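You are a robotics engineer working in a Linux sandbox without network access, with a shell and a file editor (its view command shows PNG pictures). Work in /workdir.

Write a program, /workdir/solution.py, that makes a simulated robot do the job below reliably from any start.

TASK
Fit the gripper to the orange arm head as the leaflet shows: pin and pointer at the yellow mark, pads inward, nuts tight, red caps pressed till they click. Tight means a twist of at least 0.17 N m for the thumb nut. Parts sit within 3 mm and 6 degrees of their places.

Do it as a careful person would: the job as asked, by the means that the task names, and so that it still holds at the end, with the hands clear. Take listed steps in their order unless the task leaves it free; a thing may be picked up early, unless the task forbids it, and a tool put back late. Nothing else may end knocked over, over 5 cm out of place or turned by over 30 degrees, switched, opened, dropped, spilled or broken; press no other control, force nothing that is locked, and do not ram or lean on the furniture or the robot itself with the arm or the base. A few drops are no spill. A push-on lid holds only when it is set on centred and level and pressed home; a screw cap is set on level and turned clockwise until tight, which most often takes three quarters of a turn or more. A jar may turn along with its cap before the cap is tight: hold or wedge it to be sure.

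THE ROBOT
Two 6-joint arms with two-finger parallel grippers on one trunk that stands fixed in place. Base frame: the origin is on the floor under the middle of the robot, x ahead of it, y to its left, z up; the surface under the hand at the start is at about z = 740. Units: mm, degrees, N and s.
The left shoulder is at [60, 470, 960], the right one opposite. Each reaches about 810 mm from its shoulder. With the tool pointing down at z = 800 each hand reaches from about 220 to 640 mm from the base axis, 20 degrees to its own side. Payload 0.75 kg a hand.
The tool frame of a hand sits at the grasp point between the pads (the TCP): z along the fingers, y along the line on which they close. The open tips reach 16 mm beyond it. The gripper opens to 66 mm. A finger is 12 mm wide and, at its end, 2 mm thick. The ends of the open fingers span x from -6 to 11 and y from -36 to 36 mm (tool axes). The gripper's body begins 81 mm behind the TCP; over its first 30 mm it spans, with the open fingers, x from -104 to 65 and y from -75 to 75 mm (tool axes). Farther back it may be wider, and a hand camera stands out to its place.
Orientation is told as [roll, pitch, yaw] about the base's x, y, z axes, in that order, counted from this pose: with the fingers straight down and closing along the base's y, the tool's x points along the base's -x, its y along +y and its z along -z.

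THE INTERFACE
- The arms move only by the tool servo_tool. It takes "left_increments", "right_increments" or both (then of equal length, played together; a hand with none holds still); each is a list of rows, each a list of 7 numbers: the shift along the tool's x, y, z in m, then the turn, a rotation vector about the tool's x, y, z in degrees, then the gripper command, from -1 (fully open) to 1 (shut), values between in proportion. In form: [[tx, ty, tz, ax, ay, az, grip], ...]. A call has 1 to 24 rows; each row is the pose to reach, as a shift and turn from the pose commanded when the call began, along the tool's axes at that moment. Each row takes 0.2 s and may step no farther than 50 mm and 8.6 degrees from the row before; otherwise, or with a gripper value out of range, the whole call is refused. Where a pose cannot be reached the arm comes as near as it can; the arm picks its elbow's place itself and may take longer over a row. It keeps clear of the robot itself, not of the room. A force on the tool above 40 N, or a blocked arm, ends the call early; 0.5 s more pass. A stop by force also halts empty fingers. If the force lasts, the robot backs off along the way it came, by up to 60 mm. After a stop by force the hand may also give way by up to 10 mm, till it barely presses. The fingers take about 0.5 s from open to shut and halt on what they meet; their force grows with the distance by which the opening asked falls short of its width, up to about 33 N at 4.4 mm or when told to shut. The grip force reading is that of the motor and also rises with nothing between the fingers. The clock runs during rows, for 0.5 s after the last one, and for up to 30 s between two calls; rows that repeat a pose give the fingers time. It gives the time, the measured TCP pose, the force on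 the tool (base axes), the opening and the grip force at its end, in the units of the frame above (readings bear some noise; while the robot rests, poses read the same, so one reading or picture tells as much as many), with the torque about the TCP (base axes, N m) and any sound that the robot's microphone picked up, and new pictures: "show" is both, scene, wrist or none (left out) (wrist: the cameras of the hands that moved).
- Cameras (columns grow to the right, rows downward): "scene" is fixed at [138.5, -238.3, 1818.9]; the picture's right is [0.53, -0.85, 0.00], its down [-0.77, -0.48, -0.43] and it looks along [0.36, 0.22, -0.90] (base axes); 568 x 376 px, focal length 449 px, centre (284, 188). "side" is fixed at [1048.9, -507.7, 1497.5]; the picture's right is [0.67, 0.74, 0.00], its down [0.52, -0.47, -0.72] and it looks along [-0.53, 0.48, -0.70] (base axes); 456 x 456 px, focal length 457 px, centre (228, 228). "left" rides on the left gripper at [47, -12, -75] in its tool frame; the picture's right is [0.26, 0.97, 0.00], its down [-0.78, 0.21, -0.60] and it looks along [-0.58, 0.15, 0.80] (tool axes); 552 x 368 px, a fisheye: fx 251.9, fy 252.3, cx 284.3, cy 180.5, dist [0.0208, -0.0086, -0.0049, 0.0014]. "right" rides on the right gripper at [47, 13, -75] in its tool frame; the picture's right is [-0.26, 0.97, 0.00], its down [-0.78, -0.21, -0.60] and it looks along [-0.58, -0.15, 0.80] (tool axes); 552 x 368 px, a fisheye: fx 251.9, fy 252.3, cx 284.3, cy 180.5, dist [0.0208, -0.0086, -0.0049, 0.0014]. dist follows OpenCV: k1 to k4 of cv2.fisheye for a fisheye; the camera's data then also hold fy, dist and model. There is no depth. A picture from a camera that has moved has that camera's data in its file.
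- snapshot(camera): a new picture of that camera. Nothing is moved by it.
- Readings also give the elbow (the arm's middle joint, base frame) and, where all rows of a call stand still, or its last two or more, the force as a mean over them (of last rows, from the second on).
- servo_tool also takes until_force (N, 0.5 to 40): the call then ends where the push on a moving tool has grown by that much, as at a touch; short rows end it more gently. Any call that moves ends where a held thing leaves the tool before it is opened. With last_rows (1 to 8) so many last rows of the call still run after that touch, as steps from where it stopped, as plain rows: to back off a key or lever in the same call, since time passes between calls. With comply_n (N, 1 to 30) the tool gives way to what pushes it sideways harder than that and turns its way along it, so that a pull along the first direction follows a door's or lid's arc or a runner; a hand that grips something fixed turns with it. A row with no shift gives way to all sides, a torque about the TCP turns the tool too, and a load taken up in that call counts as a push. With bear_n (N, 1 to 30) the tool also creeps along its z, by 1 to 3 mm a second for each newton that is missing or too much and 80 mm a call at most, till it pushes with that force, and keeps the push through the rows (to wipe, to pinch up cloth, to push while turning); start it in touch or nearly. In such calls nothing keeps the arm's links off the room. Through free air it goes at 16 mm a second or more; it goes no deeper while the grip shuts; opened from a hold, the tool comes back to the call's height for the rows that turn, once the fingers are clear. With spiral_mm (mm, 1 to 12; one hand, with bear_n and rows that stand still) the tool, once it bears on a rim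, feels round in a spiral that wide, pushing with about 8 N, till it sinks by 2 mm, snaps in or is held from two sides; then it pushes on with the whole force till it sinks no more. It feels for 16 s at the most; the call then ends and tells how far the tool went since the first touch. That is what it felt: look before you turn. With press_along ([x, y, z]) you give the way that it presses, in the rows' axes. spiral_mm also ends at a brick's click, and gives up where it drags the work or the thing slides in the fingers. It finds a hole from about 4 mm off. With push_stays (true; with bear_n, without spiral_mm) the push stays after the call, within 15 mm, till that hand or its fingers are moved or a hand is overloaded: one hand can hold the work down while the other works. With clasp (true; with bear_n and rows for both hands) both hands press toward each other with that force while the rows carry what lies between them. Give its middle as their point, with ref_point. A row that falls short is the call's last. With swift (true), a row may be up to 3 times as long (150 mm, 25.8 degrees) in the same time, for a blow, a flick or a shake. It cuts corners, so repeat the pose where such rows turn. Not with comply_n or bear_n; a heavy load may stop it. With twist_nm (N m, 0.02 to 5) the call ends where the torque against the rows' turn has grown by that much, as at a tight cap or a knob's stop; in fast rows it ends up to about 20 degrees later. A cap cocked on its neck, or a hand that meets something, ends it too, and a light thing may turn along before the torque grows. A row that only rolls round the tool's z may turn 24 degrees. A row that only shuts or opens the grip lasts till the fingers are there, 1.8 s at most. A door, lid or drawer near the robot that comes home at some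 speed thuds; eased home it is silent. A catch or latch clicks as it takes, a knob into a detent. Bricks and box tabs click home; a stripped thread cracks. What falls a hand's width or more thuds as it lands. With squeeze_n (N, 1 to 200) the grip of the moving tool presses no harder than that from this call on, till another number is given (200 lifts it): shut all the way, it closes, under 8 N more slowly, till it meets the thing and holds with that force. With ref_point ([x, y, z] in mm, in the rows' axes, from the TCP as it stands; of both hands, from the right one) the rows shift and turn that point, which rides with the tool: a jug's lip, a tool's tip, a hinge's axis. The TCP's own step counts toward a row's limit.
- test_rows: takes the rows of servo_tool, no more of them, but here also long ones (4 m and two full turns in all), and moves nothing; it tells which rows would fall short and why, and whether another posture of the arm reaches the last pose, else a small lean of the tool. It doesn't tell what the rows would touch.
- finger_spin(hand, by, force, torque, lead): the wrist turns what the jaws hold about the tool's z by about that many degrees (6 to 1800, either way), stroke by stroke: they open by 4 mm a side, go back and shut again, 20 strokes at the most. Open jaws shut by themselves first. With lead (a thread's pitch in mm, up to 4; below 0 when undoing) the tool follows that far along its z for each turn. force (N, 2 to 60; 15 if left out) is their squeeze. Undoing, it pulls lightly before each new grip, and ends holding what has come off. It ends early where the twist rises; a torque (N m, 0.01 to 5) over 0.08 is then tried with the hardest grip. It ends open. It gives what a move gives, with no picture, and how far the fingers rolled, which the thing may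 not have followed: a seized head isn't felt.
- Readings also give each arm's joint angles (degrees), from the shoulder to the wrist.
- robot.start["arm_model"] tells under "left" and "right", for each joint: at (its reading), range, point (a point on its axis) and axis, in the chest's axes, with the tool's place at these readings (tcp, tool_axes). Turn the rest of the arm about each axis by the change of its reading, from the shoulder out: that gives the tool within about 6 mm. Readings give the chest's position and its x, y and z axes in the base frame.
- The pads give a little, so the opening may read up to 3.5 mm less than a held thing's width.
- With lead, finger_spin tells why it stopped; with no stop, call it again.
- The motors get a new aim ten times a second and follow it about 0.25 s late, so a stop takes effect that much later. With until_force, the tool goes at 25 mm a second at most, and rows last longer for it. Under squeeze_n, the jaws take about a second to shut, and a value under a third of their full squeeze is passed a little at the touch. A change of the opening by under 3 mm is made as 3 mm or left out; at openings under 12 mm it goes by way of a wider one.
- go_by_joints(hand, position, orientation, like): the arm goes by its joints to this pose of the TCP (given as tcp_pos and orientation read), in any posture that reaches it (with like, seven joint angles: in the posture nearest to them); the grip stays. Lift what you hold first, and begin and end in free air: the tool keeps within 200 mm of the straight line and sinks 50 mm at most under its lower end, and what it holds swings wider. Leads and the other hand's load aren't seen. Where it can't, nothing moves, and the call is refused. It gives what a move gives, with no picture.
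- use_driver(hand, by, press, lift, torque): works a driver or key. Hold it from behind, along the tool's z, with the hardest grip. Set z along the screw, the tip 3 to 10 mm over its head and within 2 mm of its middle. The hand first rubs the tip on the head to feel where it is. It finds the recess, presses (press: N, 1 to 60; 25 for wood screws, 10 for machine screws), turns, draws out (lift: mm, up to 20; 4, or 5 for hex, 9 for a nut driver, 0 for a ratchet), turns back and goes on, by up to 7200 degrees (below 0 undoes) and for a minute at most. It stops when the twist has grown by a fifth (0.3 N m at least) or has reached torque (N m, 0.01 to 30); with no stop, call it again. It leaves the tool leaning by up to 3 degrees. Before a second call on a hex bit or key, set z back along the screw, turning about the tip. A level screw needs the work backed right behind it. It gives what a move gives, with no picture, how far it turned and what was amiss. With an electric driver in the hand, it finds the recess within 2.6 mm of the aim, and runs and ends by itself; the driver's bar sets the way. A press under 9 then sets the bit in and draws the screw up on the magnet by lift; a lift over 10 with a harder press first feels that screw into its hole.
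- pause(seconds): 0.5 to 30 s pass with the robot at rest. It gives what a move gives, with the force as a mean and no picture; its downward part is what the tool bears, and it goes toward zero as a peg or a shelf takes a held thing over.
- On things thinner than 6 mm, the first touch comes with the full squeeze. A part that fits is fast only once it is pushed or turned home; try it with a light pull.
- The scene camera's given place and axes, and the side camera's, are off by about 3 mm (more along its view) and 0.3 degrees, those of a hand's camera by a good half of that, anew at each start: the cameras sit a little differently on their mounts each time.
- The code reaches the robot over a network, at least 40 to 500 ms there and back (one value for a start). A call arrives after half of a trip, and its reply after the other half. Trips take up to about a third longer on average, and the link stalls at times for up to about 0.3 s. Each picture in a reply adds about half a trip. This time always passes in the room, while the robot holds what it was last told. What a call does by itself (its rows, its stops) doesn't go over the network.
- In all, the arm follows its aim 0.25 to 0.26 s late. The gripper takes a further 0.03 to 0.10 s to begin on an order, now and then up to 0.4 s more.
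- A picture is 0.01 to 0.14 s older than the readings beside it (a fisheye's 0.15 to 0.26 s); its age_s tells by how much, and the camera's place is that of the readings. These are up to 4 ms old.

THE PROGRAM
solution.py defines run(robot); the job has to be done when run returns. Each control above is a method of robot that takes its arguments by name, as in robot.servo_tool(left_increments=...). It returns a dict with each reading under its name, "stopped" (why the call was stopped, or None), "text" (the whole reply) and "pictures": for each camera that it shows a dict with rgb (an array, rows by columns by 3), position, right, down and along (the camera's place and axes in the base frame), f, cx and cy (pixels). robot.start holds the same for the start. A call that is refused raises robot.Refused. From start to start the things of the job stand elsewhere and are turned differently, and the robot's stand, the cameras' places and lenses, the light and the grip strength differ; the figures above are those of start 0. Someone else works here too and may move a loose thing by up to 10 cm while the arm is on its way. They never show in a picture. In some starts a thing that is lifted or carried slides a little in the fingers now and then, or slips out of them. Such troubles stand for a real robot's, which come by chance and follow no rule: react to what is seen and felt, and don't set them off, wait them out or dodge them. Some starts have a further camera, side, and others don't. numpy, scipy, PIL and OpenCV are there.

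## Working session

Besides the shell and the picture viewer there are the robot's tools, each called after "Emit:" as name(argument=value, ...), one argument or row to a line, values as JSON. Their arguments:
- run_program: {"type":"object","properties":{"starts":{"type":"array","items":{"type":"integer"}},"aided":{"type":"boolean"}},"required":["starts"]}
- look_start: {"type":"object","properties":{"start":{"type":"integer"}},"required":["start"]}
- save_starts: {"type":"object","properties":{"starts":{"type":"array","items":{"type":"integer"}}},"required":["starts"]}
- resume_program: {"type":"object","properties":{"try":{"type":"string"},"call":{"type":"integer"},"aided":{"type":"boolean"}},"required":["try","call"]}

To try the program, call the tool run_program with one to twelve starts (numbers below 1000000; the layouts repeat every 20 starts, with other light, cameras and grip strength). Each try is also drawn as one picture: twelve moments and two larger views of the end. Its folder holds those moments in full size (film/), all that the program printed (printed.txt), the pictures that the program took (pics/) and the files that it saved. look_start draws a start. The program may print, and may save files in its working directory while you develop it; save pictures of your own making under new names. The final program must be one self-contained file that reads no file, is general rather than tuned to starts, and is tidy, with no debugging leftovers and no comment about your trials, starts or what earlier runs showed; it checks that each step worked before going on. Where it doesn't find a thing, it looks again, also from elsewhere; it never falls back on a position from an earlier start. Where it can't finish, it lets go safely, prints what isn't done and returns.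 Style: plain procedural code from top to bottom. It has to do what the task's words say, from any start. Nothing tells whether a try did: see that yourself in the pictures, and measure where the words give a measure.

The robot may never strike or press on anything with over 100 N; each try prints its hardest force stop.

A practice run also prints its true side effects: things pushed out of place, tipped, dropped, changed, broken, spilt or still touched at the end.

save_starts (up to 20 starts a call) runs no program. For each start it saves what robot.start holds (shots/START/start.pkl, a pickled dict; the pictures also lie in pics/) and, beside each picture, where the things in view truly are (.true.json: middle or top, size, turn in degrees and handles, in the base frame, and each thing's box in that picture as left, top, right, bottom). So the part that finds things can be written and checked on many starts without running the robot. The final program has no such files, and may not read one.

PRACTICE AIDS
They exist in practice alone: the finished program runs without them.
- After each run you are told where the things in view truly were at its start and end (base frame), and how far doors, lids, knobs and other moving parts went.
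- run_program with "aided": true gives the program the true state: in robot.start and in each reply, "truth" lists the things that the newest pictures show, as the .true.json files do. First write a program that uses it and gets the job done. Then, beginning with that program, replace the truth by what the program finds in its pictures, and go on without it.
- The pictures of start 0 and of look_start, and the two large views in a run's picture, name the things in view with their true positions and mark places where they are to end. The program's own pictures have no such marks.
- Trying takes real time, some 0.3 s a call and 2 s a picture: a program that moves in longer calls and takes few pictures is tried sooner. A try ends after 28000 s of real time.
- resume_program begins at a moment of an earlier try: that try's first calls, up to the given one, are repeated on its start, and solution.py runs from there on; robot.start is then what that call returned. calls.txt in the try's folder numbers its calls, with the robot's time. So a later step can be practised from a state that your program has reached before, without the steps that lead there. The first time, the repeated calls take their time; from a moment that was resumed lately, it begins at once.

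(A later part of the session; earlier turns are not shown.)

```bash
cd /workdir && cat src/f_job.py
```

```text
# ---------------------------------------------------------------- measuring close by

def measure_head(view, seat, others=()):
    """The head's pose as this view shows it, surest near this seat."""
    head = world["head"]
    return fit_edges(view, head_model(), head, (2, 2, 1.5, 0.4, 0.4, 0.5), (6, 4, 3, 2, 1.5, 1), others, head @ seat)[1]


def locate(view, kind, near, heights=(0,)):
    """Look for a part at about this pose on the head, or at one of these heights straight above it.

    Gives how well it shows, its pose on the head, and the head's pose.
    """
    model, options = model_of(kind, near), []
    head = measure_head(view, near, solids_of(kind, world["head"] @ near))
    solids, spread = placed(head_model(), head), (0.25, 0.25, 3) if len(heights) > 1 else (2, 2, 0.2)
    for height in heights:
        found, T, _ = fit_edges(view, model, head @ raised(near, height), (*spread, 0.3, 0.3, 1), (5, 3, 2, 1.5, 1), solids)
        colours = match_colours(view, model, T, 0.5, solids, ground=None)[0]
        score = found * min(colours / 0.55, 1) * (1 if height == heights[0] else 0.9)
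        options.append((score, inv(head) @ T, head))
    return max(options, key=lambda option: option[0])


def inspect(hand, kind, seat, heights):
    """Look at a seat from where the hand is and, till the part shows clearly there, from other places. Gives as locate."""
    best = locate(look(hand), kind, seat, heights)
    if best[0] < 0.68:
        for stand in vantages(hand, kind, world["head"] @ seat, 50 + SIZES[kind], obstacles())[:3]:
            best = max(best, locate(look_from(hand, stand), kind, seat, heights), key=lambda option: option[0])
            if best[0] >= 0.68:
                break
    return best


def measure_loose(view, part):
    """Measure a loose part from close by; on the head, against the head. Gives a score, its pose, and its pose in this view."""
    kind, solids = part["kind"], obstacles(part)
    if part["ground"] != "table":
        score, T, head = locate(view, kind, inv(world["head"]) @ part["pose"])
        return score, world["head"] @ T, head @ T
    score, T = measure_part(view, kind, part["pose"], solids)
    spread = (4, 4, 2, 0.01, 0.01, 0.01 if spins_freely(kind, T) else 3)
    return score, T, fit_edges(view, model_of(kind, T), T, spread, (2, 1.5, 1, 1), solids, pose(middle_of(kind, T)))[1]


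def holding(hand, slack=4.5):
    load = arms[hand]["load"]
    return load is not None and abs(reading(hand, "grip_width") - load["width"] + 1) < slack


def measure_load(hand, view):
    """Measure where the held part sits between the fingers, and tell whether they still hold it well.

    It counts as having slid or pivoted only where that fits the picture clearly better.
    """
    load = arms[hand]["load"]
    if not holding(hand):
        raise Trouble(f"the {load['kind']} is not between the fingers")
    model, T, tip, solids = MODELS[load["kind"]], view["tool"] @ load["pose"], view["tool"] @ TIP, head_solids()
    down = -tip[2, :3] * [1, 0, 1] / norm(tip[2, [0, 2]])
    slides = [pose(down * way, (0, angle, 0)) for way in (0, 4, 8, 12, 16) for angle in (0, -7, 7)]
    slides += [pose((0, 0, -back), (0, angle, 0)) @ pose((0, 0, back)) for back in (0, 6) for angle in (-16, 16, -28, 28, -42, 42)]
    slides += [pose((4, 0, 0)), pose((-4, 0, 0)), pose((0, 0, -5))]
    fits = [fit_edges(view, model, T, (1, 1, 1, 0.2, 0.2, 0.3), (4, 3, 2, 1.5, 1, 1), solids, tip)]
    fits += [fit_edges(view, model, tip @ slide @ inv(tip) @ T, (3, 1, 3, 1, 6, 1), (5, 3, 2, 1.5, 1), solids, tip) for slide in slides]
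    scores = [found * np.sqrt(match_colours(view, model, fit, 0.5, solids, None)[0]) - 0.004 * norm(difference(fit, T)[3:])
              for found, fit, _ in fits]
    scores[0] += 0.12
    found, fit, _ = fits[np.argmax(scores)]
    load["pose"] = inv(view["tool"]) @ fit
    return found > 0.35 and holding(hand, 2.5)


# ---------------------------------------------------------------- taking a part and setting it down

def examine(hand, part):
    """Look at a part that may have fallen over from several sides, to tell how it rests. Tells whether it is there."""
    kind, solids = part["kind"], obstacles(part)
    views = [look_from(hand, stand) for stand in vantages(hand, kind, part["pose"], 50, solids)[:3]]
    score, T = tell_rest(views[::-1], kind, middle_of(kind, part["pose"]), solids, part["ground"]) if views else (1, part["pose"])
    if score > 0.55:
        part["pose"] = T
    else:
        doubt(part, 0)
    return score > 0.55


def choose(kind, seat):
    """The part of this kind that is easiest to fit, freshly seen from close by, and its next move."""
    for part in world["loose"]:
        part["fresh"] = False
    for attempt in range(9):
        world["loose"] = [part for part in world["loose"] if part["sure"] > 0.2]
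        search(kind, 1, 8)
        if not known(kind):
            raise Missing(f"the {kind} was not found")
        options = [(part, plan(part, seat)) for part in known(kind)]
        part, move = min(options, key=lambda option: option[1]["cost"] - 1.5 * option[0]["fresh"] - 5 * option[0]["sure"])
        hand = move["hand"]
        stands = vantages(hand, kind, part["pose"], 75 + 0.7 * SIZES[kind], obstacles(part))
        near = part["fresh"] and norm(tool(hand)[:3, 3] - part["pose"][:3, 3]) < 250
        if stands and part["ground"] == "table" and not near:
            note_parts(look_from(hand, stands[attempt // 2 % len(stands)]))
            continue
        if kind in world["fallen"] and kind in FALLEN and part["ground"]:
            if not examine(hand, part):
                continue
            move = plan(part, seat)
        if np.isfinite(move["cost"]):
            return part, move
        doubt(part, 0)
        raise Trouble(f"no hand can take and fit the {kind}")
    raise Trouble(f"the {kind} does not show clearly")


def standoff(stand, shape, solids):
    """How far from its grip the open hand waits: above it or, where it comes from the side, behind it."""
    if stand[2, 2] > -0.55:
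        return np.array([0, 0, 8]) - 28 * stand[:3, 2]
    return np.array([0, 0, next((z for z in (26, 40, 54) if clearance(raised(stand, z - 4), shape, solids) > 6), 66)])


def take(part, move):
    """Measure the part from close by, grip it and lift it."""
    hand, grasp, kind = move["hand"], move["grasp"], part["kind"]
    part["pose"], opening = move["start"] @ inv(grasp["tool"]), max(gap(grasp, part["ground"]), grasp["width"] + 4)
    away = standoff(move["start"], hand_points(max(opening, 32)), obstacles(part))
    grip(hand, max(opening, 32), 1)
    travel(hand, within_reach(hand, pose(away) @ move["start"]))
    settle(hand, within_reach(hand, pose(away) @ move["start"]), within=2, tries=2)
    score, found, T = measure_loose(look(hand), part)
    if score < 0.55 or norm(middle_of(kind, T) - middle_of(kind, part["pose"])) > 14 or abs(difference(T, part["pose"])[5]) > 15:
        doubt(part, 0.55)
        raise Trouble(f"the {kind} is not where it was seen")
    part["pose"], stand, back = found, T @ grasp["tool"], away / norm(away)
    settle(hand, within_reach(hand, pose(away - 4 * back) @ stand), within=1, tries=3)
    grip(hand, opening, 1)
    glide(hand, stand, 4, free=False)
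    if reading(hand, "ft_force")[2] > 6:
        stand = raised(stand, np.clip((tool(hand) - stand)[2, 3] + 1, 0, 2))
    if (tool(hand) - stand)[:3, 3] @ back < 7:
        settle(hand, stand, within=1.1, tries=3)
    if (tool(hand) - stand)[:3, 3] @ back > 4:
        glide(hand, pose(away) @ stand)
        raise Trouble(f"the fingers did not get round the {kind}")
    grip(hand, 0, 4)
    held = inv(tool(hand)) @ T
    held[1, 3] = inv(grasp["tool"])[1, 3] + OFF_CENTRE
    arms[hand]["load"] = dict(grasp, kind=kind, pose=pose(held[:3, 3], twist(inv(grasp["tool"]))[3:]))
    if not holding(hand, 2.5):
        let_go(hand, part["ground"])
        world["fallen"].add(kind)
        raise Trouble(f"the fingers missed the {kind}")
    world["loose"] = [other for other in world["loose"] if other is not part]
    lift(hand, 30 if part["ground"] else DEPTH[kind] + 12)
    gripped = inv(arms[hand]["load"]["pose"]) @ TIP
    if not measure_load(hand, look(hand)) or norm((arms[hand]["load"]["pose"] @ gripped - TIP)[:3, 3]) > 5:
        raise Trouble(f"the {kind} has slid between the fingers")


def lift(hand, height):
    """Lift what the hand has gripped. A heavy part on the table is first drawn nearer, till the shoulder can lift it."""
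    load, solids, start = arms[hand]["load"], obstacles(), tool(hand)
    shape, inward = hand_points(load["width"], load), -wrist_reach(hand, start) * [1, 1, 0] / norm(wrist_reach(hand, start)[:2])
    if overload(hand, start, load["kind"]) > 2.5:
        ways = [[raised(pose(carried(pose(turn=(0, 0, turn)), way * inward)) @ start, 4) for way in range(0, 81, 10)] for turn in range(-60, 61, 15)]
        clear = [T for way in ways for T in itertools.takewhile(lambda T: clearance(T, shape, solids) > 2, way)]
        glide(hand, min(clear, key=lambda T: overload(hand, T, load["kind"]) + norm((T - start)[:3, 3]) / 20, default=start), 5)
    glide(hand, raised(tool(hand), height), 6)
    if (tool(hand) - start)[2, 3] < 8:
        let_down(hand)
        raise Trouble(f"the {load['kind']} does not come up")


def height_above(hand, place):
    return (tool(hand) @ arms[hand]["load"]["pose"] - place)[2, 3]


def lower(hand, place, height, push=None):
    """Take the held part to this height above its place, and push down there. Gives the height that it has got to.

    The arm only moves up or down. The wrist, which has the least friction, makes up for what the part is off to the side.
    Without a push, the move is taken to end in free air.
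    """
    start, level = tool(hand), [0, 1, 5]
    held = start @ arms[hand]["load"]["pose"]
    miss, J = difference(raised(place, height), held), jacobian(hand, joints(hand), held[:3, 3])[:, 3:]
    trim = 0.7 * np.linalg.solve(J[level].T @ J[level] + 0.4 * np.eye(3), J[level].T @ miss[level])
    path = [q + np.r_[0, 0, 0, trim] for q in straight(hand, start, raised(start, miss[2] - J[2] @ trim), 2.0)]
    forces = list(np.linspace(0, push, 4 + int(push / 4))) if push else []
    follow(hand, path + path[-1:] * len(forces), push is None, [0] * len(path) + forces)
    if not holding(hand):
        raise Trouble(f"the {arms[hand]['load']['kind']} has left the fingers")
    return height_above(hand, place)


def let_go(hand, ground=None):
    """Open the fingers a little and draw them back."""
    load = arms[hand]["load"]
    grip(hand, max(gap(load, ground), load["width"] + 2.5), 3)
    arms[hand]["load"] = None
    glide(hand, raised(tool(hand) @ pose((0, 0, -40)), 8), 6)


def let_down(hand):
    """Lower the held part till it rests on whatever lies below, let go of it, and look for it anew."""
    load, solids, start = arms[hand]["load"], obstacles(), tool(hand)
    shape = hand_points(load["width"], load)
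    depth = next(depth for depth in itertools.count(0, 2) if clearance(raised(start, -depth), shape, solids) < 1)
    glide(hand, raised(start, -depth), 6, free=False)
    let_go(hand, "table")
    recover(hand, load["kind"])


def set_down(hand, place, ground):
    """Set the held part down at this pose, on the table or on the flange, and see that it stays so."""
    load = arms[hand]["load"]
    travel(hand, raised(place, 20) @ inv(load["pose"]))
    measure_load(hand, look(hand))
    settle(hand, raised(place, 14) @ inv(load["pose"]), load["pose"], 1.5, 2)
    lower(hand, place, 6)
    if lower(hand, place, -2, 1.5) > 6:
        lower(hand, place, 40, 0)
        raise Trouble(f"something is in the way of the {load['kind']}")
    let_go(hand, ground)
    part = dict(kind=load["kind"], pose=place, ground=ground, sure=0.75)
    score, found, _ = measure_loose(look(hand), part)
    world["loose"].append(dict(part, pose=found) if score > 0.55 else part)
    if score <= 0.55:
        world["fallen"].add(load["kind"])


def free_stand(hand, grasp, rests, height):
    """The handiest tool pose that has the held part at this height over a free spot, and the ground there (None: no spot)."""
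    kind, solids = arms[hand]["load"]["kind"], obstacles()
    options = [(*best_stand(hand, kind, dict(place, pose=raised(place["pose"], height)), grasp, solids), place["ground"])
               for place in free_places(kind, rests, solids)]
    options = [(cost + norm((stand - tool(hand))[:3, 3]) / 60, stand, ground) for cost, stand, ground in options if np.isfinite(cost)]
    return min(options, key=lambda option: option[0], default=(0, None, None))[1:]


def put_aside(hand):
    """Set the held part down on a free spot: upright if it can be, or else lying, or else just as it hangs."""
    load = arms[hand]["load"]
    for rests, height in itertools.product(([np.eye(4)], FALLEN.get(load["kind"], [np.eye(4)])), (0, 2.5, 5)):
        stand, ground = free_stand(hand, dict(load, tool=inv(load["pose"])), rests, height)
        if ground and holding(hand):
            try:
                return set_down(hand, raised(stand @ load["pose"], -height), ground)
            except Trouble as trouble:
                print(f"Trying elsewhere: {trouble}")
    stand, ground = free_stand(hand, load, [np.eye(4)], 40)
    if ground and holding(hand):
        travel(hand, stand)
    let_down(hand)


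# ---------------------------------------------------------------- fitting a part

def sight_seat(hand, seat):
    """Measure the held part and the head in one picture. Gives the seat's pose."""
    load, view = arms[hand]["load"], look(hand)
    if not measure_load(hand, view):
        raise Trouble(f"the {load['kind']} has slid between the fingers")
    held = view["tool"] @ load["pose"]
    place = measure_head(view, seat, placed(MODELS[load["kind"]], held)) @ seat
    if load["kind"] in ROUND:
        load["pose"] = load["pose"] @ pose(turn=(0, 0, yaw_of(inv(held) @ place)))
    return place


def approach(hand, goal):
    """Carry the held part to just above this pose of the tool. Where room is short there, come straight down."""
    load, solids = arms[hand]["load"], head_solids()
    shape = hand_points(load["width"], load)
    height = next((z for z in range(8, 49, 8) if clearance(raised(goal, z), shape, solids) > 7), 8)
    travel(hand, raised(goal, height))
    if height > 8:
        settle(hand, within_reach(hand, raised(goal, height)), load["pose"], 1.5, 2)
        glide(hand, goal, 4)


def align(hand, seat):
    """Hold the part just above its seat, by sight. Gives the seat's pose as seen from there."""
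    load = arms[hand]["load"]
    place, height = world["head"] @ seat, DEPTH[load["kind"]] + HOVER
    for _ in range(4):
        stand = place @ inv(load["pose"])
        if norm(wrist_reach(hand, raised(stand, height))) > 603 or clearance(stand, hand_points(load["width"] - 2), head_solids()) < -2.5:
            raise Trouble(f"the {load['kind']} cannot be fitted as it is held")
        if off_centre(hand, place) > 8:
            approach(hand, raised(stand, height))
        settle(hand, raised(stand, height), load["pose"], 1.8, 3)
        place = sight_seat(hand, seat)
        miss = twist(inv(raised(place, height)) @ tool(hand) @ load["pose"])
        if norm(miss[:2]) < 4 and norm(miss[3:]) < 2:
            settle(hand, raised(place, height - 1) @ inv(load["pose"]), load["pose"], 1.6, 2)
            return place
    glide(hand, raised(tool(hand), 30), 6)
    raise Trouble(f"the {load['kind']} does not come to rest over its seat")


def off_centre(hand, place):
    return norm((tool(hand) @ arms[hand]["load"]["pose"] - place)[:2, 3])


def enter(hand, place):
    """Lower the held part onto its seat and push lightly. Tells whether it has gone in; a nut, whether its thread has taken."""
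    kind = arms[hand]["load"]["kind"]
    depth = DEPTH[kind]
    for _ in range(3):
        lower(hand, place, min(height_above(hand, place) - 0.5, depth + 3))
        if off_centre(hand, place) < 1 or height_above(hand, place) < depth + 2:
            break
    if height_above(hand, place) > depth + 8 or off_centre(hand, place) > 4:
        return False
    height = lower(hand, place, depth - 2, 2.5)
    if kind == "nut":
        return off_centre(hand, place) < 1.7 and start_thread(hand, place)
    if height > depth - 4.5 and off_centre(hand, place) < 3.5:
        height = lower(hand, place, height - 1.5, 4)
    return height < depth - 4 and off_centre(hand, place) < 3.5


def slide_home(hand, place):
    """Take a part that has gone in down to its seat, pushing a little harder where it sticks. Tells whether it got there."""
    height, push, most = height_above(hand, place), 2, 4 if arms[hand]["load"]["kind"] == "finger" else 8
    while height > 1.5 and push <= most and off_centre(hand, place) < 4.5:
        before, height = height, lower(hand, place, max(height - 9, -1), push)
        push += 2 * (before - height < 1.5)
    return abs(lower(hand, place, height, 0)) < 4 and off_centre(hand, place) < 4.5


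def insert(hand, seat):
    """Put the held part into its seat; a nut only onto its stud. Where it lands on the rim, lift it and try again nearby."""
    kind, world["clicked"] = arms[hand]["load"]["kind"], False
    for aim in [(0, 0)] * 3 + [(1, 0), (-1, 0), (0, 1), (0, -1), (0, 0), (-1.6, -1), (1.6, 1), (1.6, -1), (-1.6, 1)]:
        place = pose((*aim, 0)) @ align(hand, seat)
        if enter(hand, place) and (kind == "nut" or slide_home(hand, place)):
            return
        lower(hand, tool(hand) @ arms[hand]["load"]["pose"], DEPTH[kind] + HOVER - height_above(hand, place), 0)
    raise Trouble(f"the {kind} does not go into its seat")


# ---------------------------------------------------------------- turning a nut
# The tool leans, so it swings round the stud's axis, stroke by stroke. Once the nut is tight, the fingers slip over its
# twelve corners, and the twist rises and falls every 30 degrees.

PITCH = 1.25
TIGHT = 0.17 + 0.11  # N m: the twist asked for, and what the joints' friction adds to the reading


def turn(hand, place, angle, push=0.0):
    """Swing the tool clockwise round the stud, following the thread. Gives the twist that it holds at the end."""
    T, axis = tool(hand), pose(place[:3, 3])
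    poses = [axis @ pose((0, 0, -step * PITCH / 360), (0, 0, -step)) @ inv(axis) @ T for step in range(8, angle + 1, 8)]
    follow(hand, [backward(hand, within_reach(hand, T, 603)) for T in poses], False, push)
    return reading(hand, "torque")[2]


def start_thread(hand, place):
    """Give the held nut its first turn, and try it with a light pull. Tells whether it stays on its stud."""
    turn(hand, place, FIRST_TURN, 2)
    start = tool(hand)
    glide(hand, raised(start, 4), 2, free=False, push=-3)
    if (tool(hand) - start)[2, 3] > 2.5 and holding(hand):
        return False
    glide(hand, start, free=False)
    return True


def longest_stroke(hand, place):
    """The tool's yaws and its lean for the longest clockwise stroke that this hand can make on a nut."""
    heading = np.degrees(np.arctan2(*(place[:3, 3] - shoulder(hand))[1::-1]))
    solids, shape, best = obstacles(), hand_points(34), ([], 0)
    for lean in (0, 8, 16, 24, 31, 38):
        yaws = []
        for yaw in np.arange(heading + 88, heading - 89, -8):
            T = tool_at(place[:3, 3] + [0, 0, 12], yaw, lean)
            yaws = yaws + [yaw] if strain(hand, raised(T, DEPTH["nut"])) < 6 and clearance(T, shape, solids) > 1.5 else []
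            if len(yaws) > len(best[0]) + 2 * (lean > 16):
                best = (yaws, lean)
    return best


def tighten(seat):
    """Screw down the nut that stands on this stud till it takes the twist asked for."""
    strokes = {hand: longest_stroke(hand, world["head"] @ seat) for hand in HANDS}
    hand = max(HANDS, key=lambda hand: len(strokes[hand][0]))
    yaws, lean = strokes[hand]
    stroke = 8 * (len(yaws) - 1)
    if stroke < 40:
        raise Trouble("no hand can turn the nut")
    above = tool_at((world["head"] @ seat)[:3, 3] + [0, 0, 48], yaws[len(yaws) // 2], lean)
    grip(hand, 34, 1)
    travel(hand, above)
    score, nut, head = locate(look(hand), "nut", seat, (7, 3.5, 0))
    place, left = (head, np.clip((nut - seat)[2, 3], 0, 8)) if score > 0.55 else (world["head"], 7)
    place, way, tight = place @ seat, yaws[len(yaws) // 2::-1], False
    glide(hand, tool_at(place[:3, 3] + [0, 0, 12 + left], way[0], lean), 5)
    while not tight and left > -4:
        poses = [tool_at(place[:3, 3] + [0, 0, 12 + max(left, 0)], yaw, lean) for yaw in way]
        follow(hand, [backward(hand, T) for T in poses])
        settle(hand, poses[-1], within=1.5, tries=2)
        grip(hand, 0, 3)
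        if abs(reading(hand, "grip_width") - 23) > 3:
            break
        twists = [turn(hand, place, 8) for _ in range(4 if left < 2 else 0)]
        tight = max(twists, default=0) > TIGHT
        turn(hand, place, min(stroke - 8 * len(twists), 32 if tight else stroke), 2 if left > 6 else 0)
        grip(hand, 34, 2)
        left, way = left - stroke * PITCH / 360, yaws[::-1]
    grip(hand, 34, 1)
    glide(hand, raised(tool(hand), 40), 6)
    score, nut, _ = inspect(hand, "nut", seat, (0, 3.5, 7))
    if not tight or score < 0.55 or (nut - seat)[2, 3] > 2:
        raise Trouble("the nut is not tight")


# ---------------------------------------------------------------- pressing a cap

def press_cap(seat):
    """Press the cap that stands on this post with the shut fingertips, ever harder, till it clicks."""
    if world["clicked"]:
        return
    place, solids = dict(pose=raised(world["head"] @ seat, -3), ground=None), [dict(s, margin=1.5) for s in head_solids()]
    ways = [dict(tool=tool_at((0, 0, 17), 0, lean) @ pose((-4.9, 0, 0)), width=0, lean=lean) for lean in range(12, 73, 6)]
    cost, stand, hand = min(((*best_stand(hand, "cap", place, way, solids), hand) for hand in HANDS for way in ways),
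                            key=lambda option: option[0])
    if not np.isfinite(cost):
        raise Trouble("no hand can press the cap")
    wait = pose(standoff(stand, hand_points(0), solids) + [0, 0, 6]) @ stand
    grip(hand, 0, 3)
    travel(hand, wait)
    score, cap, head = locate(look(hand), "cap", seat, (1, 4, 7))
    if score > 0.25:
        stand = raised(head @ inv(world["head"]) @ stand, 3 + np.clip((cap - seat)[2, 3], 0, 8))
        glide(hand, raised(stand, 8), 5)
        settle(hand, raised(stand, 6), within=1.2, tries=3)
        glide(hand, stand, 2, free=False)
        for force in (6, 11, 16, 21, 25):
            if not world["clicked"]:
                follow(hand, [backward(hand, raised(stand, -1))] * 4, False, np.linspace(force - 4, force, 4))
        glide(hand, raised(stand, 8), 2)
        glide(hand, wait, 5)
    score, cap, _ = inspect(hand, "cap", seat, (0, 4, 8))
    if score < 0.55 and not world["clicked"]:
        recover(hand, "cap")
        persist(bring, "cap", seat)
    if not world["clicked"] or score < 0.55 or (cap - seat)[2, 3] > 3:
        raise Trouble("the cap has not clicked home")


# ---------------------------------------------------------------- the job

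def check_seat(hand, kind, seat):
    """See that the part which this hand has just left sits in its seat; a nut only on its stud."""
    score, T, _ = inspect(hand, kind, seat, (7, 3.5) if kind == "nut" else np.arange(0, DEPTH[kind] + 2, 4))
    if score < 0.55:
        recover(hand, kind)
        raise Trouble(f"the {kind} does not show in its seat")
    if kind not in ("nut", "cap") and norm((T - seat)[:3, 3]) > 3.5:
        world["loose"].append(dict(kind=kind, pose=world["head"] @ T, ground=None, sure=1.0))
        raise Trouble(f"the {kind} is not down in its seat")


def bring(kind, seat):
    """Take a part of this kind to its seat, by way of other places if need be."""
    for world["detours"] in range(6):
        part, move = choose(kind, seat)
        hand, place = move["hand"], move["end"] @ inv(move["grasp"]["tool"])
        world["tried"].append((hand, move["grasp"]["lean"]))
        take(part, move)
        if move["ground"]:
            set_down(hand, place, move["ground"])
            world["tried"].pop()
            continue
        try:
            insert(hand, inv(world["head"]) @ place)
        except Trouble:
            if holding(hand) or off_centre(hand, place) > 10:
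                raise
        let_go(hand)
        return check_seat(hand, kind, seat)
    raise Trouble(f"the {kind} does not get to its seat")


def free_hands():
    """After a step that did not work: set down what the hands still hold, and look for what they have lost."""
    for hand in HANDS:
        load = arms[hand]["load"]
        if holding(hand):
            put_aside(hand)
        elif load:
            arms[hand]["load"] = None
            recover(hand, load["kind"])


def persist(step, *arguments, tries=3):
    """Do a step, and do it again where it does not work."""
    for attempt in range(1, tries + 1):
        try:
            free_hands()
            return step(*arguments)
        except (Trouble, world["robot"].Refused) as trouble:
            if attempt == tries or isinstance(trouble, Missing):
                raise
            print(f"Trying again: {trouble}")


def begin(robot):
    world.update(robot=robot, reading=robot.start, greens={}, head=None, fitted=[], loose=[], fallen=set(), walls=[])
    for hand in HANDS:
        mount = pose((47.15, -12.5 * SIDE[hand], -75.4), twist(inv(read_pose(hand)) @ camera_pose(robot.start["pictures"][hand]))[3:])
        arms[hand] = {"given mount": mount, "mount": mount, "offsets": np.zeros(6), "load": None, "opening": 66.0}
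    for hand in HANDS:
        take_over(hand)


def survey():
    """Find the head, calibrate both arms on it, and map the table and the parts."""
    views = [look("scene")]
    score, head = find_head(views[0])
    for hand in HANDS:
        if score < 0.5:
            score, head = best_of([(score, head)] + [find_head(view) for view in overview(hand, 1)])
    if score < 0.5:
        raise Trouble("the arm head was not found")
    world.update(head=head, sightings=[], calibration=np.r_[head[:3, 3], yaw_of(head), np.zeros(24)])
    world["first guess"] = world["calibration"].copy()
    for hand in HANDS:
        calibrate(hand)
        views += overview(hand, 0)
    world["table"], world["walls"] = map_table(views, head_solids())
    for view in views[1:]:
        note_parts(view)


def fit_part(kind, seat):
    world.update(tried=[], doubts=[], searches=0, clicked=False)
    persist(bring, kind, seat, tries=7)
    if kind in ("nut", "cap"):
        persist(tighten if kind == "nut" else press_cap, seat, tries=5)
    world["fitted"].append((kind, seat))


def withdraw(hand):
    """Set down what this hand holds, and take it to its rest."""
    if holding(hand):
        put_aside(hand)
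    arms[hand]["load"] = None
    park(hand)


def run(robot):
    begin(robot)
    try:
        persist(survey)
        for kind, seat in STEPS:
            fit_part(kind, seat)
    except (Trouble, robot.Refused) as trouble:
        print(f"Not done: {', '.join(kinds_left())} ({trouble})")
    for hand in HANDS:
        try:
            withdraw(hand)
        except (Trouble, robot.Refused) as trouble:
            print(f"The {hand} hand is not at its rest ({trouble})")
```

```bash
cd /workdir && cat exp/t14.py; echo ------; cat mk2.py; echo ------; cat exp/full.py; echo -----; cat exp/tail.py; echo ----; cat b.sh; echo ----; cat smoke.py; grep -n "view 9[0-9]\|Trying\|Not done" runs/035_start239/log.txt | head -40
```

```text
def _exp(robot):
    _restore(robot,_BLOB)
    for kind,seat in STEPS[len(world['fitted']):6]: fit_part(kind,seat)
    for hand in HANDS: withdraw(hand)
def run(robot): _guard(_exp,robot)
------
import sys,pickle,zlib,base64,glob
D=pickle.load(open(glob.glob(f'/workdir/runs/{int(sys.argv[1]):03d}_start{sys.argv[2]}/dev.pkl')[0],'rb'))
v=D['views'][int(sys.argv[3])]; w,a=pickle.loads(zlib.decompress(D['states'][0][1])); w2,a=pickle.loads(v['state']); w.update(w2); w.setdefault('fallen',set())
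for p in w['loose']: p.setdefault('ground','table')
print('call',v['call'])
open('/workdir/exp/blob.py','w').write('_BLOB=%r; _N0=%d\n'%(base64.b64encode(zlib.compress(pickle.dumps((w,a)))).decode(),v['call']))
------
-----


# ======== development wrapper ========
import pickle as _pk, time as _tm, traceback as _tb, base64 as _b64, zlib as _zl
np.set_printoptions(precision=2,suppress=True,linewidth=200)
_D=dict(calls=[],fits=[],views=[],states=[],n=0,ev=[]); _T={}; _log=open('log.txt','w'); _print=print
def print(*a): _print(*a); _print(_D['n'],*a,file=_log,flush=True)
def _say(*a): _print(' %d'%_D['n'],*a,file=_log,flush=True)
_NAME={'centring ring':'ring','index pin':'pin','adaptor plate':'plate','gripper body':'body','thick washer':'washer','gripper finger':'finger','thumb nut':'nut','lock cap':'cap'}
_ask=ask
def ask(control,**k):
    r=_ask(control,**k); _D['n']+=1
    _D['calls'].append((control,k,{a:b for a,b in r.items() if a!='pictures'}))
    if 'out of reach' in r.get('text',''): _say('  [short]',r['text'][r['text'].index('out of reach')+45:].split('\n')[0][:130])
    if r.get('stopped'): _say('  [st]',r['stopped'][:110])
    if r.get('heard'): _say('  [heard]',r['heard'])
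    return r
_look=look
def look(c):
    v=_look(c); v['id']=len(_D['views']); _D['views'].append(dict({k:x for k,x in v.items() if k not in('maps','smooth')},cam=c,call=_D['n'],green=np.median(world['greens'].get(c,[np.array([117.,150,122])]),0),truth=_D['calls'][-1][2].get('truth'),state=_pack())); return v
def _pack(): return _pk.dumps(({k:v for k,v in world.items() if k not in('robot','reading','walls','table','sightings','greens')},arms))
def _state():
    w={k:v for k,v in world.items() if k not in('robot','reading')}; _D['states'].append((_D['n'],_zl.compress(_pk.dumps((w,arms)))))
def _restore(robot,blob):
    w,a=_pk.loads(_zl.decompress(_b64.b64decode(blob))); world.update(w,robot=robot,reading=robot.start,clicked=False); arms.update(a); _D['n']=_N0; _D['calls'].append(('start',{},{k:x for k,x in robot.start.items() if k!='pictures'}))
def _truth(kind=None):
    for c in _D['calls'][::-1]:
        if c[2].get('truth'): return [(_NAME[t['name']],t['centre'],t['yaw'],t['tilt'],t['foot_top_z'][0]) for t in c[2]['truth'] if t['name'] in _NAME and kind in (None,_NAME[t['name']])]
    return []
def _tr(kind,T):
    ts=_truth(kind)
    if not ts: return ''
    t=min(ts,key=lambda t:norm(np.array(t[1])-T[:3,3])); return 'TRUE %s y%d t%d'%(' '.join('%d'%x for x in t[1]),t[2],t[3])
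def _guard(f,robot):
    try: f(robot)
    except Exception: print(_tb.format_exc()[-1200:])
    _pk.dump(_D,open('dev.pkl','wb')); print('calls',_D['n'],'views',len(_D['views']),'cpu %.0f'%_tm.process_time(),'time',world['reading']['time'],'settle',np.mean(_D.get('settles',[0]),0))
def _f(x):
    if isinstance(x,np.ndarray) and x.shape==(4,4): return '<%.1f %.1f %.1f y%.1f t%.1f>'%(*x[:3,3],yaw_of(x),tilt_of(x))
    if isinstance(x,(tuple,list)): return ' '.join(map(_f,x))
    if isinstance(x,np.ndarray): return str(np.round(x,1))
    return '%.2f'%x if isinstance(x,float) else str(x)[:40]
def _trace(name,fmt):
    f=globals()[name]
    def g(*a,**k):
        r=f(*a,**k); t=fmt(r,*a)
        if t is not None: _say(name,t)
        return r
    globals()[name]=g
_fe=fit_edges
def fit_edges(*a,**k):
    r=_fe(*a,**k); _T.setdefault('f',[]).append(r[0]); return r
_trace('choose',lambda r,*a:'==== %s %s %s lean%d cost%.1f %s t%.0f'%(a[0],_f(r[0]['pose']),r[1]['hand'],r[1]['grasp']['lean'],r[1]['cost'],'RELAY'+_f(r[1]['end']@inv(r[1]['grasp']['tool'])) if r[1]['ground'] else '',world['reading']['time']))
_ml=measure_load
def measure_load(h,v):
    a=arms[h]['load']['pose']; _T['f']=[]; r=_ml(h,v); L=arms[h]['load']; T=v['tool']@L['pose']
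    _say('load v%d f%.2f (tight %.2f wide %.2f)'%(v['id'],r,_T['f'][0],max(_T['f'][1:])),_f(twist(inv(TIP)@L['pose']@inv(a)@TIP)),'w%.1f'%reading(h,'grip_width'),'t%.1f'%tilt_of(T),_tr(L['kind'],T)); return r
_trace('measure_head',lambda r,v,seat,*a:'f%.2f '%_T['f'][-1]+_f(difference(r@seat,world['head']@seat)))
_lw=lower
_trace('lower',lambda r,h,p,z,*a:'%.1f %s -> %.1f xy%s'%(z,a,r,_f((inv(p)@tool(h)@arms[h]['load']['pose'])[:2,3])))
_mc=match_colours
def match_colours(*a,**k):
    r=_mc(*a,**k); _T.setdefault('c',[]).append(r[0]); _T['c']=_T['c'][-20:]; return r
_lo=locate
def locate(v,k,near,heights=(0,)):
    r=_lo(v,k,near,heights); n=len(heights); _say('locate v%d %.2f '%(v['id'],r[0])+_f(twist(inv(near)@r[1])[:3]),'e',np.round(_T['f'][-n:][:4],2),'c',np.round(_T['c'][-n:][:4],2),_tr(k,r[2]@r[1])); return r
_trace('enter',lambda r,h,p:str(r)+' '+_tr(arms[h]['load']['kind'],p))
_trace('start_thread',lambda r,h,p:str(r))
_trace('turn',lambda r,h,p,a,*b:'%d Mz%.2f w%.1f %s'%(a,r,reading(h,'grip_width'),_tr('nut',p)))
_trace('longest_stroke',lambda r,h,p:'%s %d lean %d'%(h,8*len(r[0])-8,r[1]))
_trace('sight_head',lambda r,h,v:'%s %s f%.2f'%(h,r,_T['f'][-1])+_f(world['head']))
_trace('tell_rest',lambda r,vs,k,*a:_f(r)+_tr(k,r[1]) if len(vs)>1 else None)
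_trace('find_head',lambda r,*a:_f(r))
_trace('note_parts',lambda r,v:'v%d '%v['id']+' '.join('%s%.2f(%d,%d%s)'%(p['kind'][:2],p['sure'],*p['pose'][:2,3],'' if p['pose'][2,2]>.9 and p['ground']=='table' else ' t%d %s'%(tilt_of(p['pose']),p['ground'])) for p in world['loose'] if p.get('fresh')))
_mp=measure_part
def measure_part(v,k,T,o,g='table'):
    r=_mp(v,k,T,o,g)
    if _sys._getframe(1).f_code.co_name in('measure_loose',): _say('part v%d %.2f'%(v['id'],r[0]),_f(difference(r[1],T)),_tr(k,T))
    return r
import sys as _sys
def _txt(r): return ' | '.join(l for l in r['text'].split('\n') if not l.startswith(('left_','right_','time','chest','left joints','right joints','stopped')))[:300].replace('tool went since the first touch','')
def _q(h,i):
    w=world['reading']; world['reading']=[c[2] for c in _D['calls'] if 'left_tcp_pos' in c[2]][i]; q=read_joints(h); world['reading']=w; return q
_se=settle
def settle(h,g,*a,**k):
    n=_D['n']; r=_se(h,g,*a,**k); _D.setdefault('settles',[]).append((_D['n']-n,r)); return r
_fo=follow
def follow(h,path,free=True,push=0.0,**k):
    r=_fo(h,path,free,push,**k)
    if _sys._getframe(1).f_code.co_name=='press_cap': _say('press',np.max(push),_f(difference(tool(h)@TIP,forward(h,path[-1])@TIP)),'F',_f(reading(h,'ft_force')),_tr('cap',tool(h)@TIP))
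    return r
_li=lift
def lift(h,z):
    a=tool(h); k=arms[h]['load']['kind']; _li(h,z)
    if k=='body': _say('lift over%.1f -> %.1f'%(overload(h,a,k),overload(h,tool(h),k)),_f((tool(h)-a)[:3,3]))
_fp=fit_part
def fit_part(kind,seat): _state(); _fp(kind,seat)
_run=run
def run(robot): _guard(_run,robot)
----
#!/bin/bash
cd /workdir; cat src/*.py > lib.py; if [ -n "$1" ]; then cat lib.py exp/tail.py exp/blob.py exp/$1.py > solution.py; else cp lib.py solution.py; fi; python -m py_compile solution.py
----
# replays the first recorded calls of a run, to catch crashes early
import pickle,runpy,os,sys
D=pickle.load(open('/workdir/runs/027_start140/dev.pkl','rb'))
views={v['call']:v for v in D['views']}
class R:
    class Refused(Exception): pass
    start=pickle.load(open('/workdir/shots/0/start.pkl','rb')); n=0
    def __getattr__(s,name):
        def f(**k):
            while s.n<len(D['calls']) and D['calls'][s.n][0]!=name: s.n+=1
            if s.n>int(sys.argv[1]): print('smoke ok'); os._exit(0)
            r=dict(D['calls'][s.n][2]); s.n+=1
            if name=='snapshot': r['pictures']={k['camera']:views[s.n]['lens']}
            return r
        return f
os.makedirs('/tmp/smoke',exist_ok=True); os.chdir('/tmp/smoke')
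runpy.run_path('/workdir/solution.py')['run'](R())
120:240 Trying again: the washer is not where it was seen
298:660 Trying again: the finger has slid between the fingers
404:1076 Trying again: the finger does not show clearly
498:1445 Trying again: the finger does not show clearly
536:1580 Not done: finger, cap, cap (the finger was not found)
```

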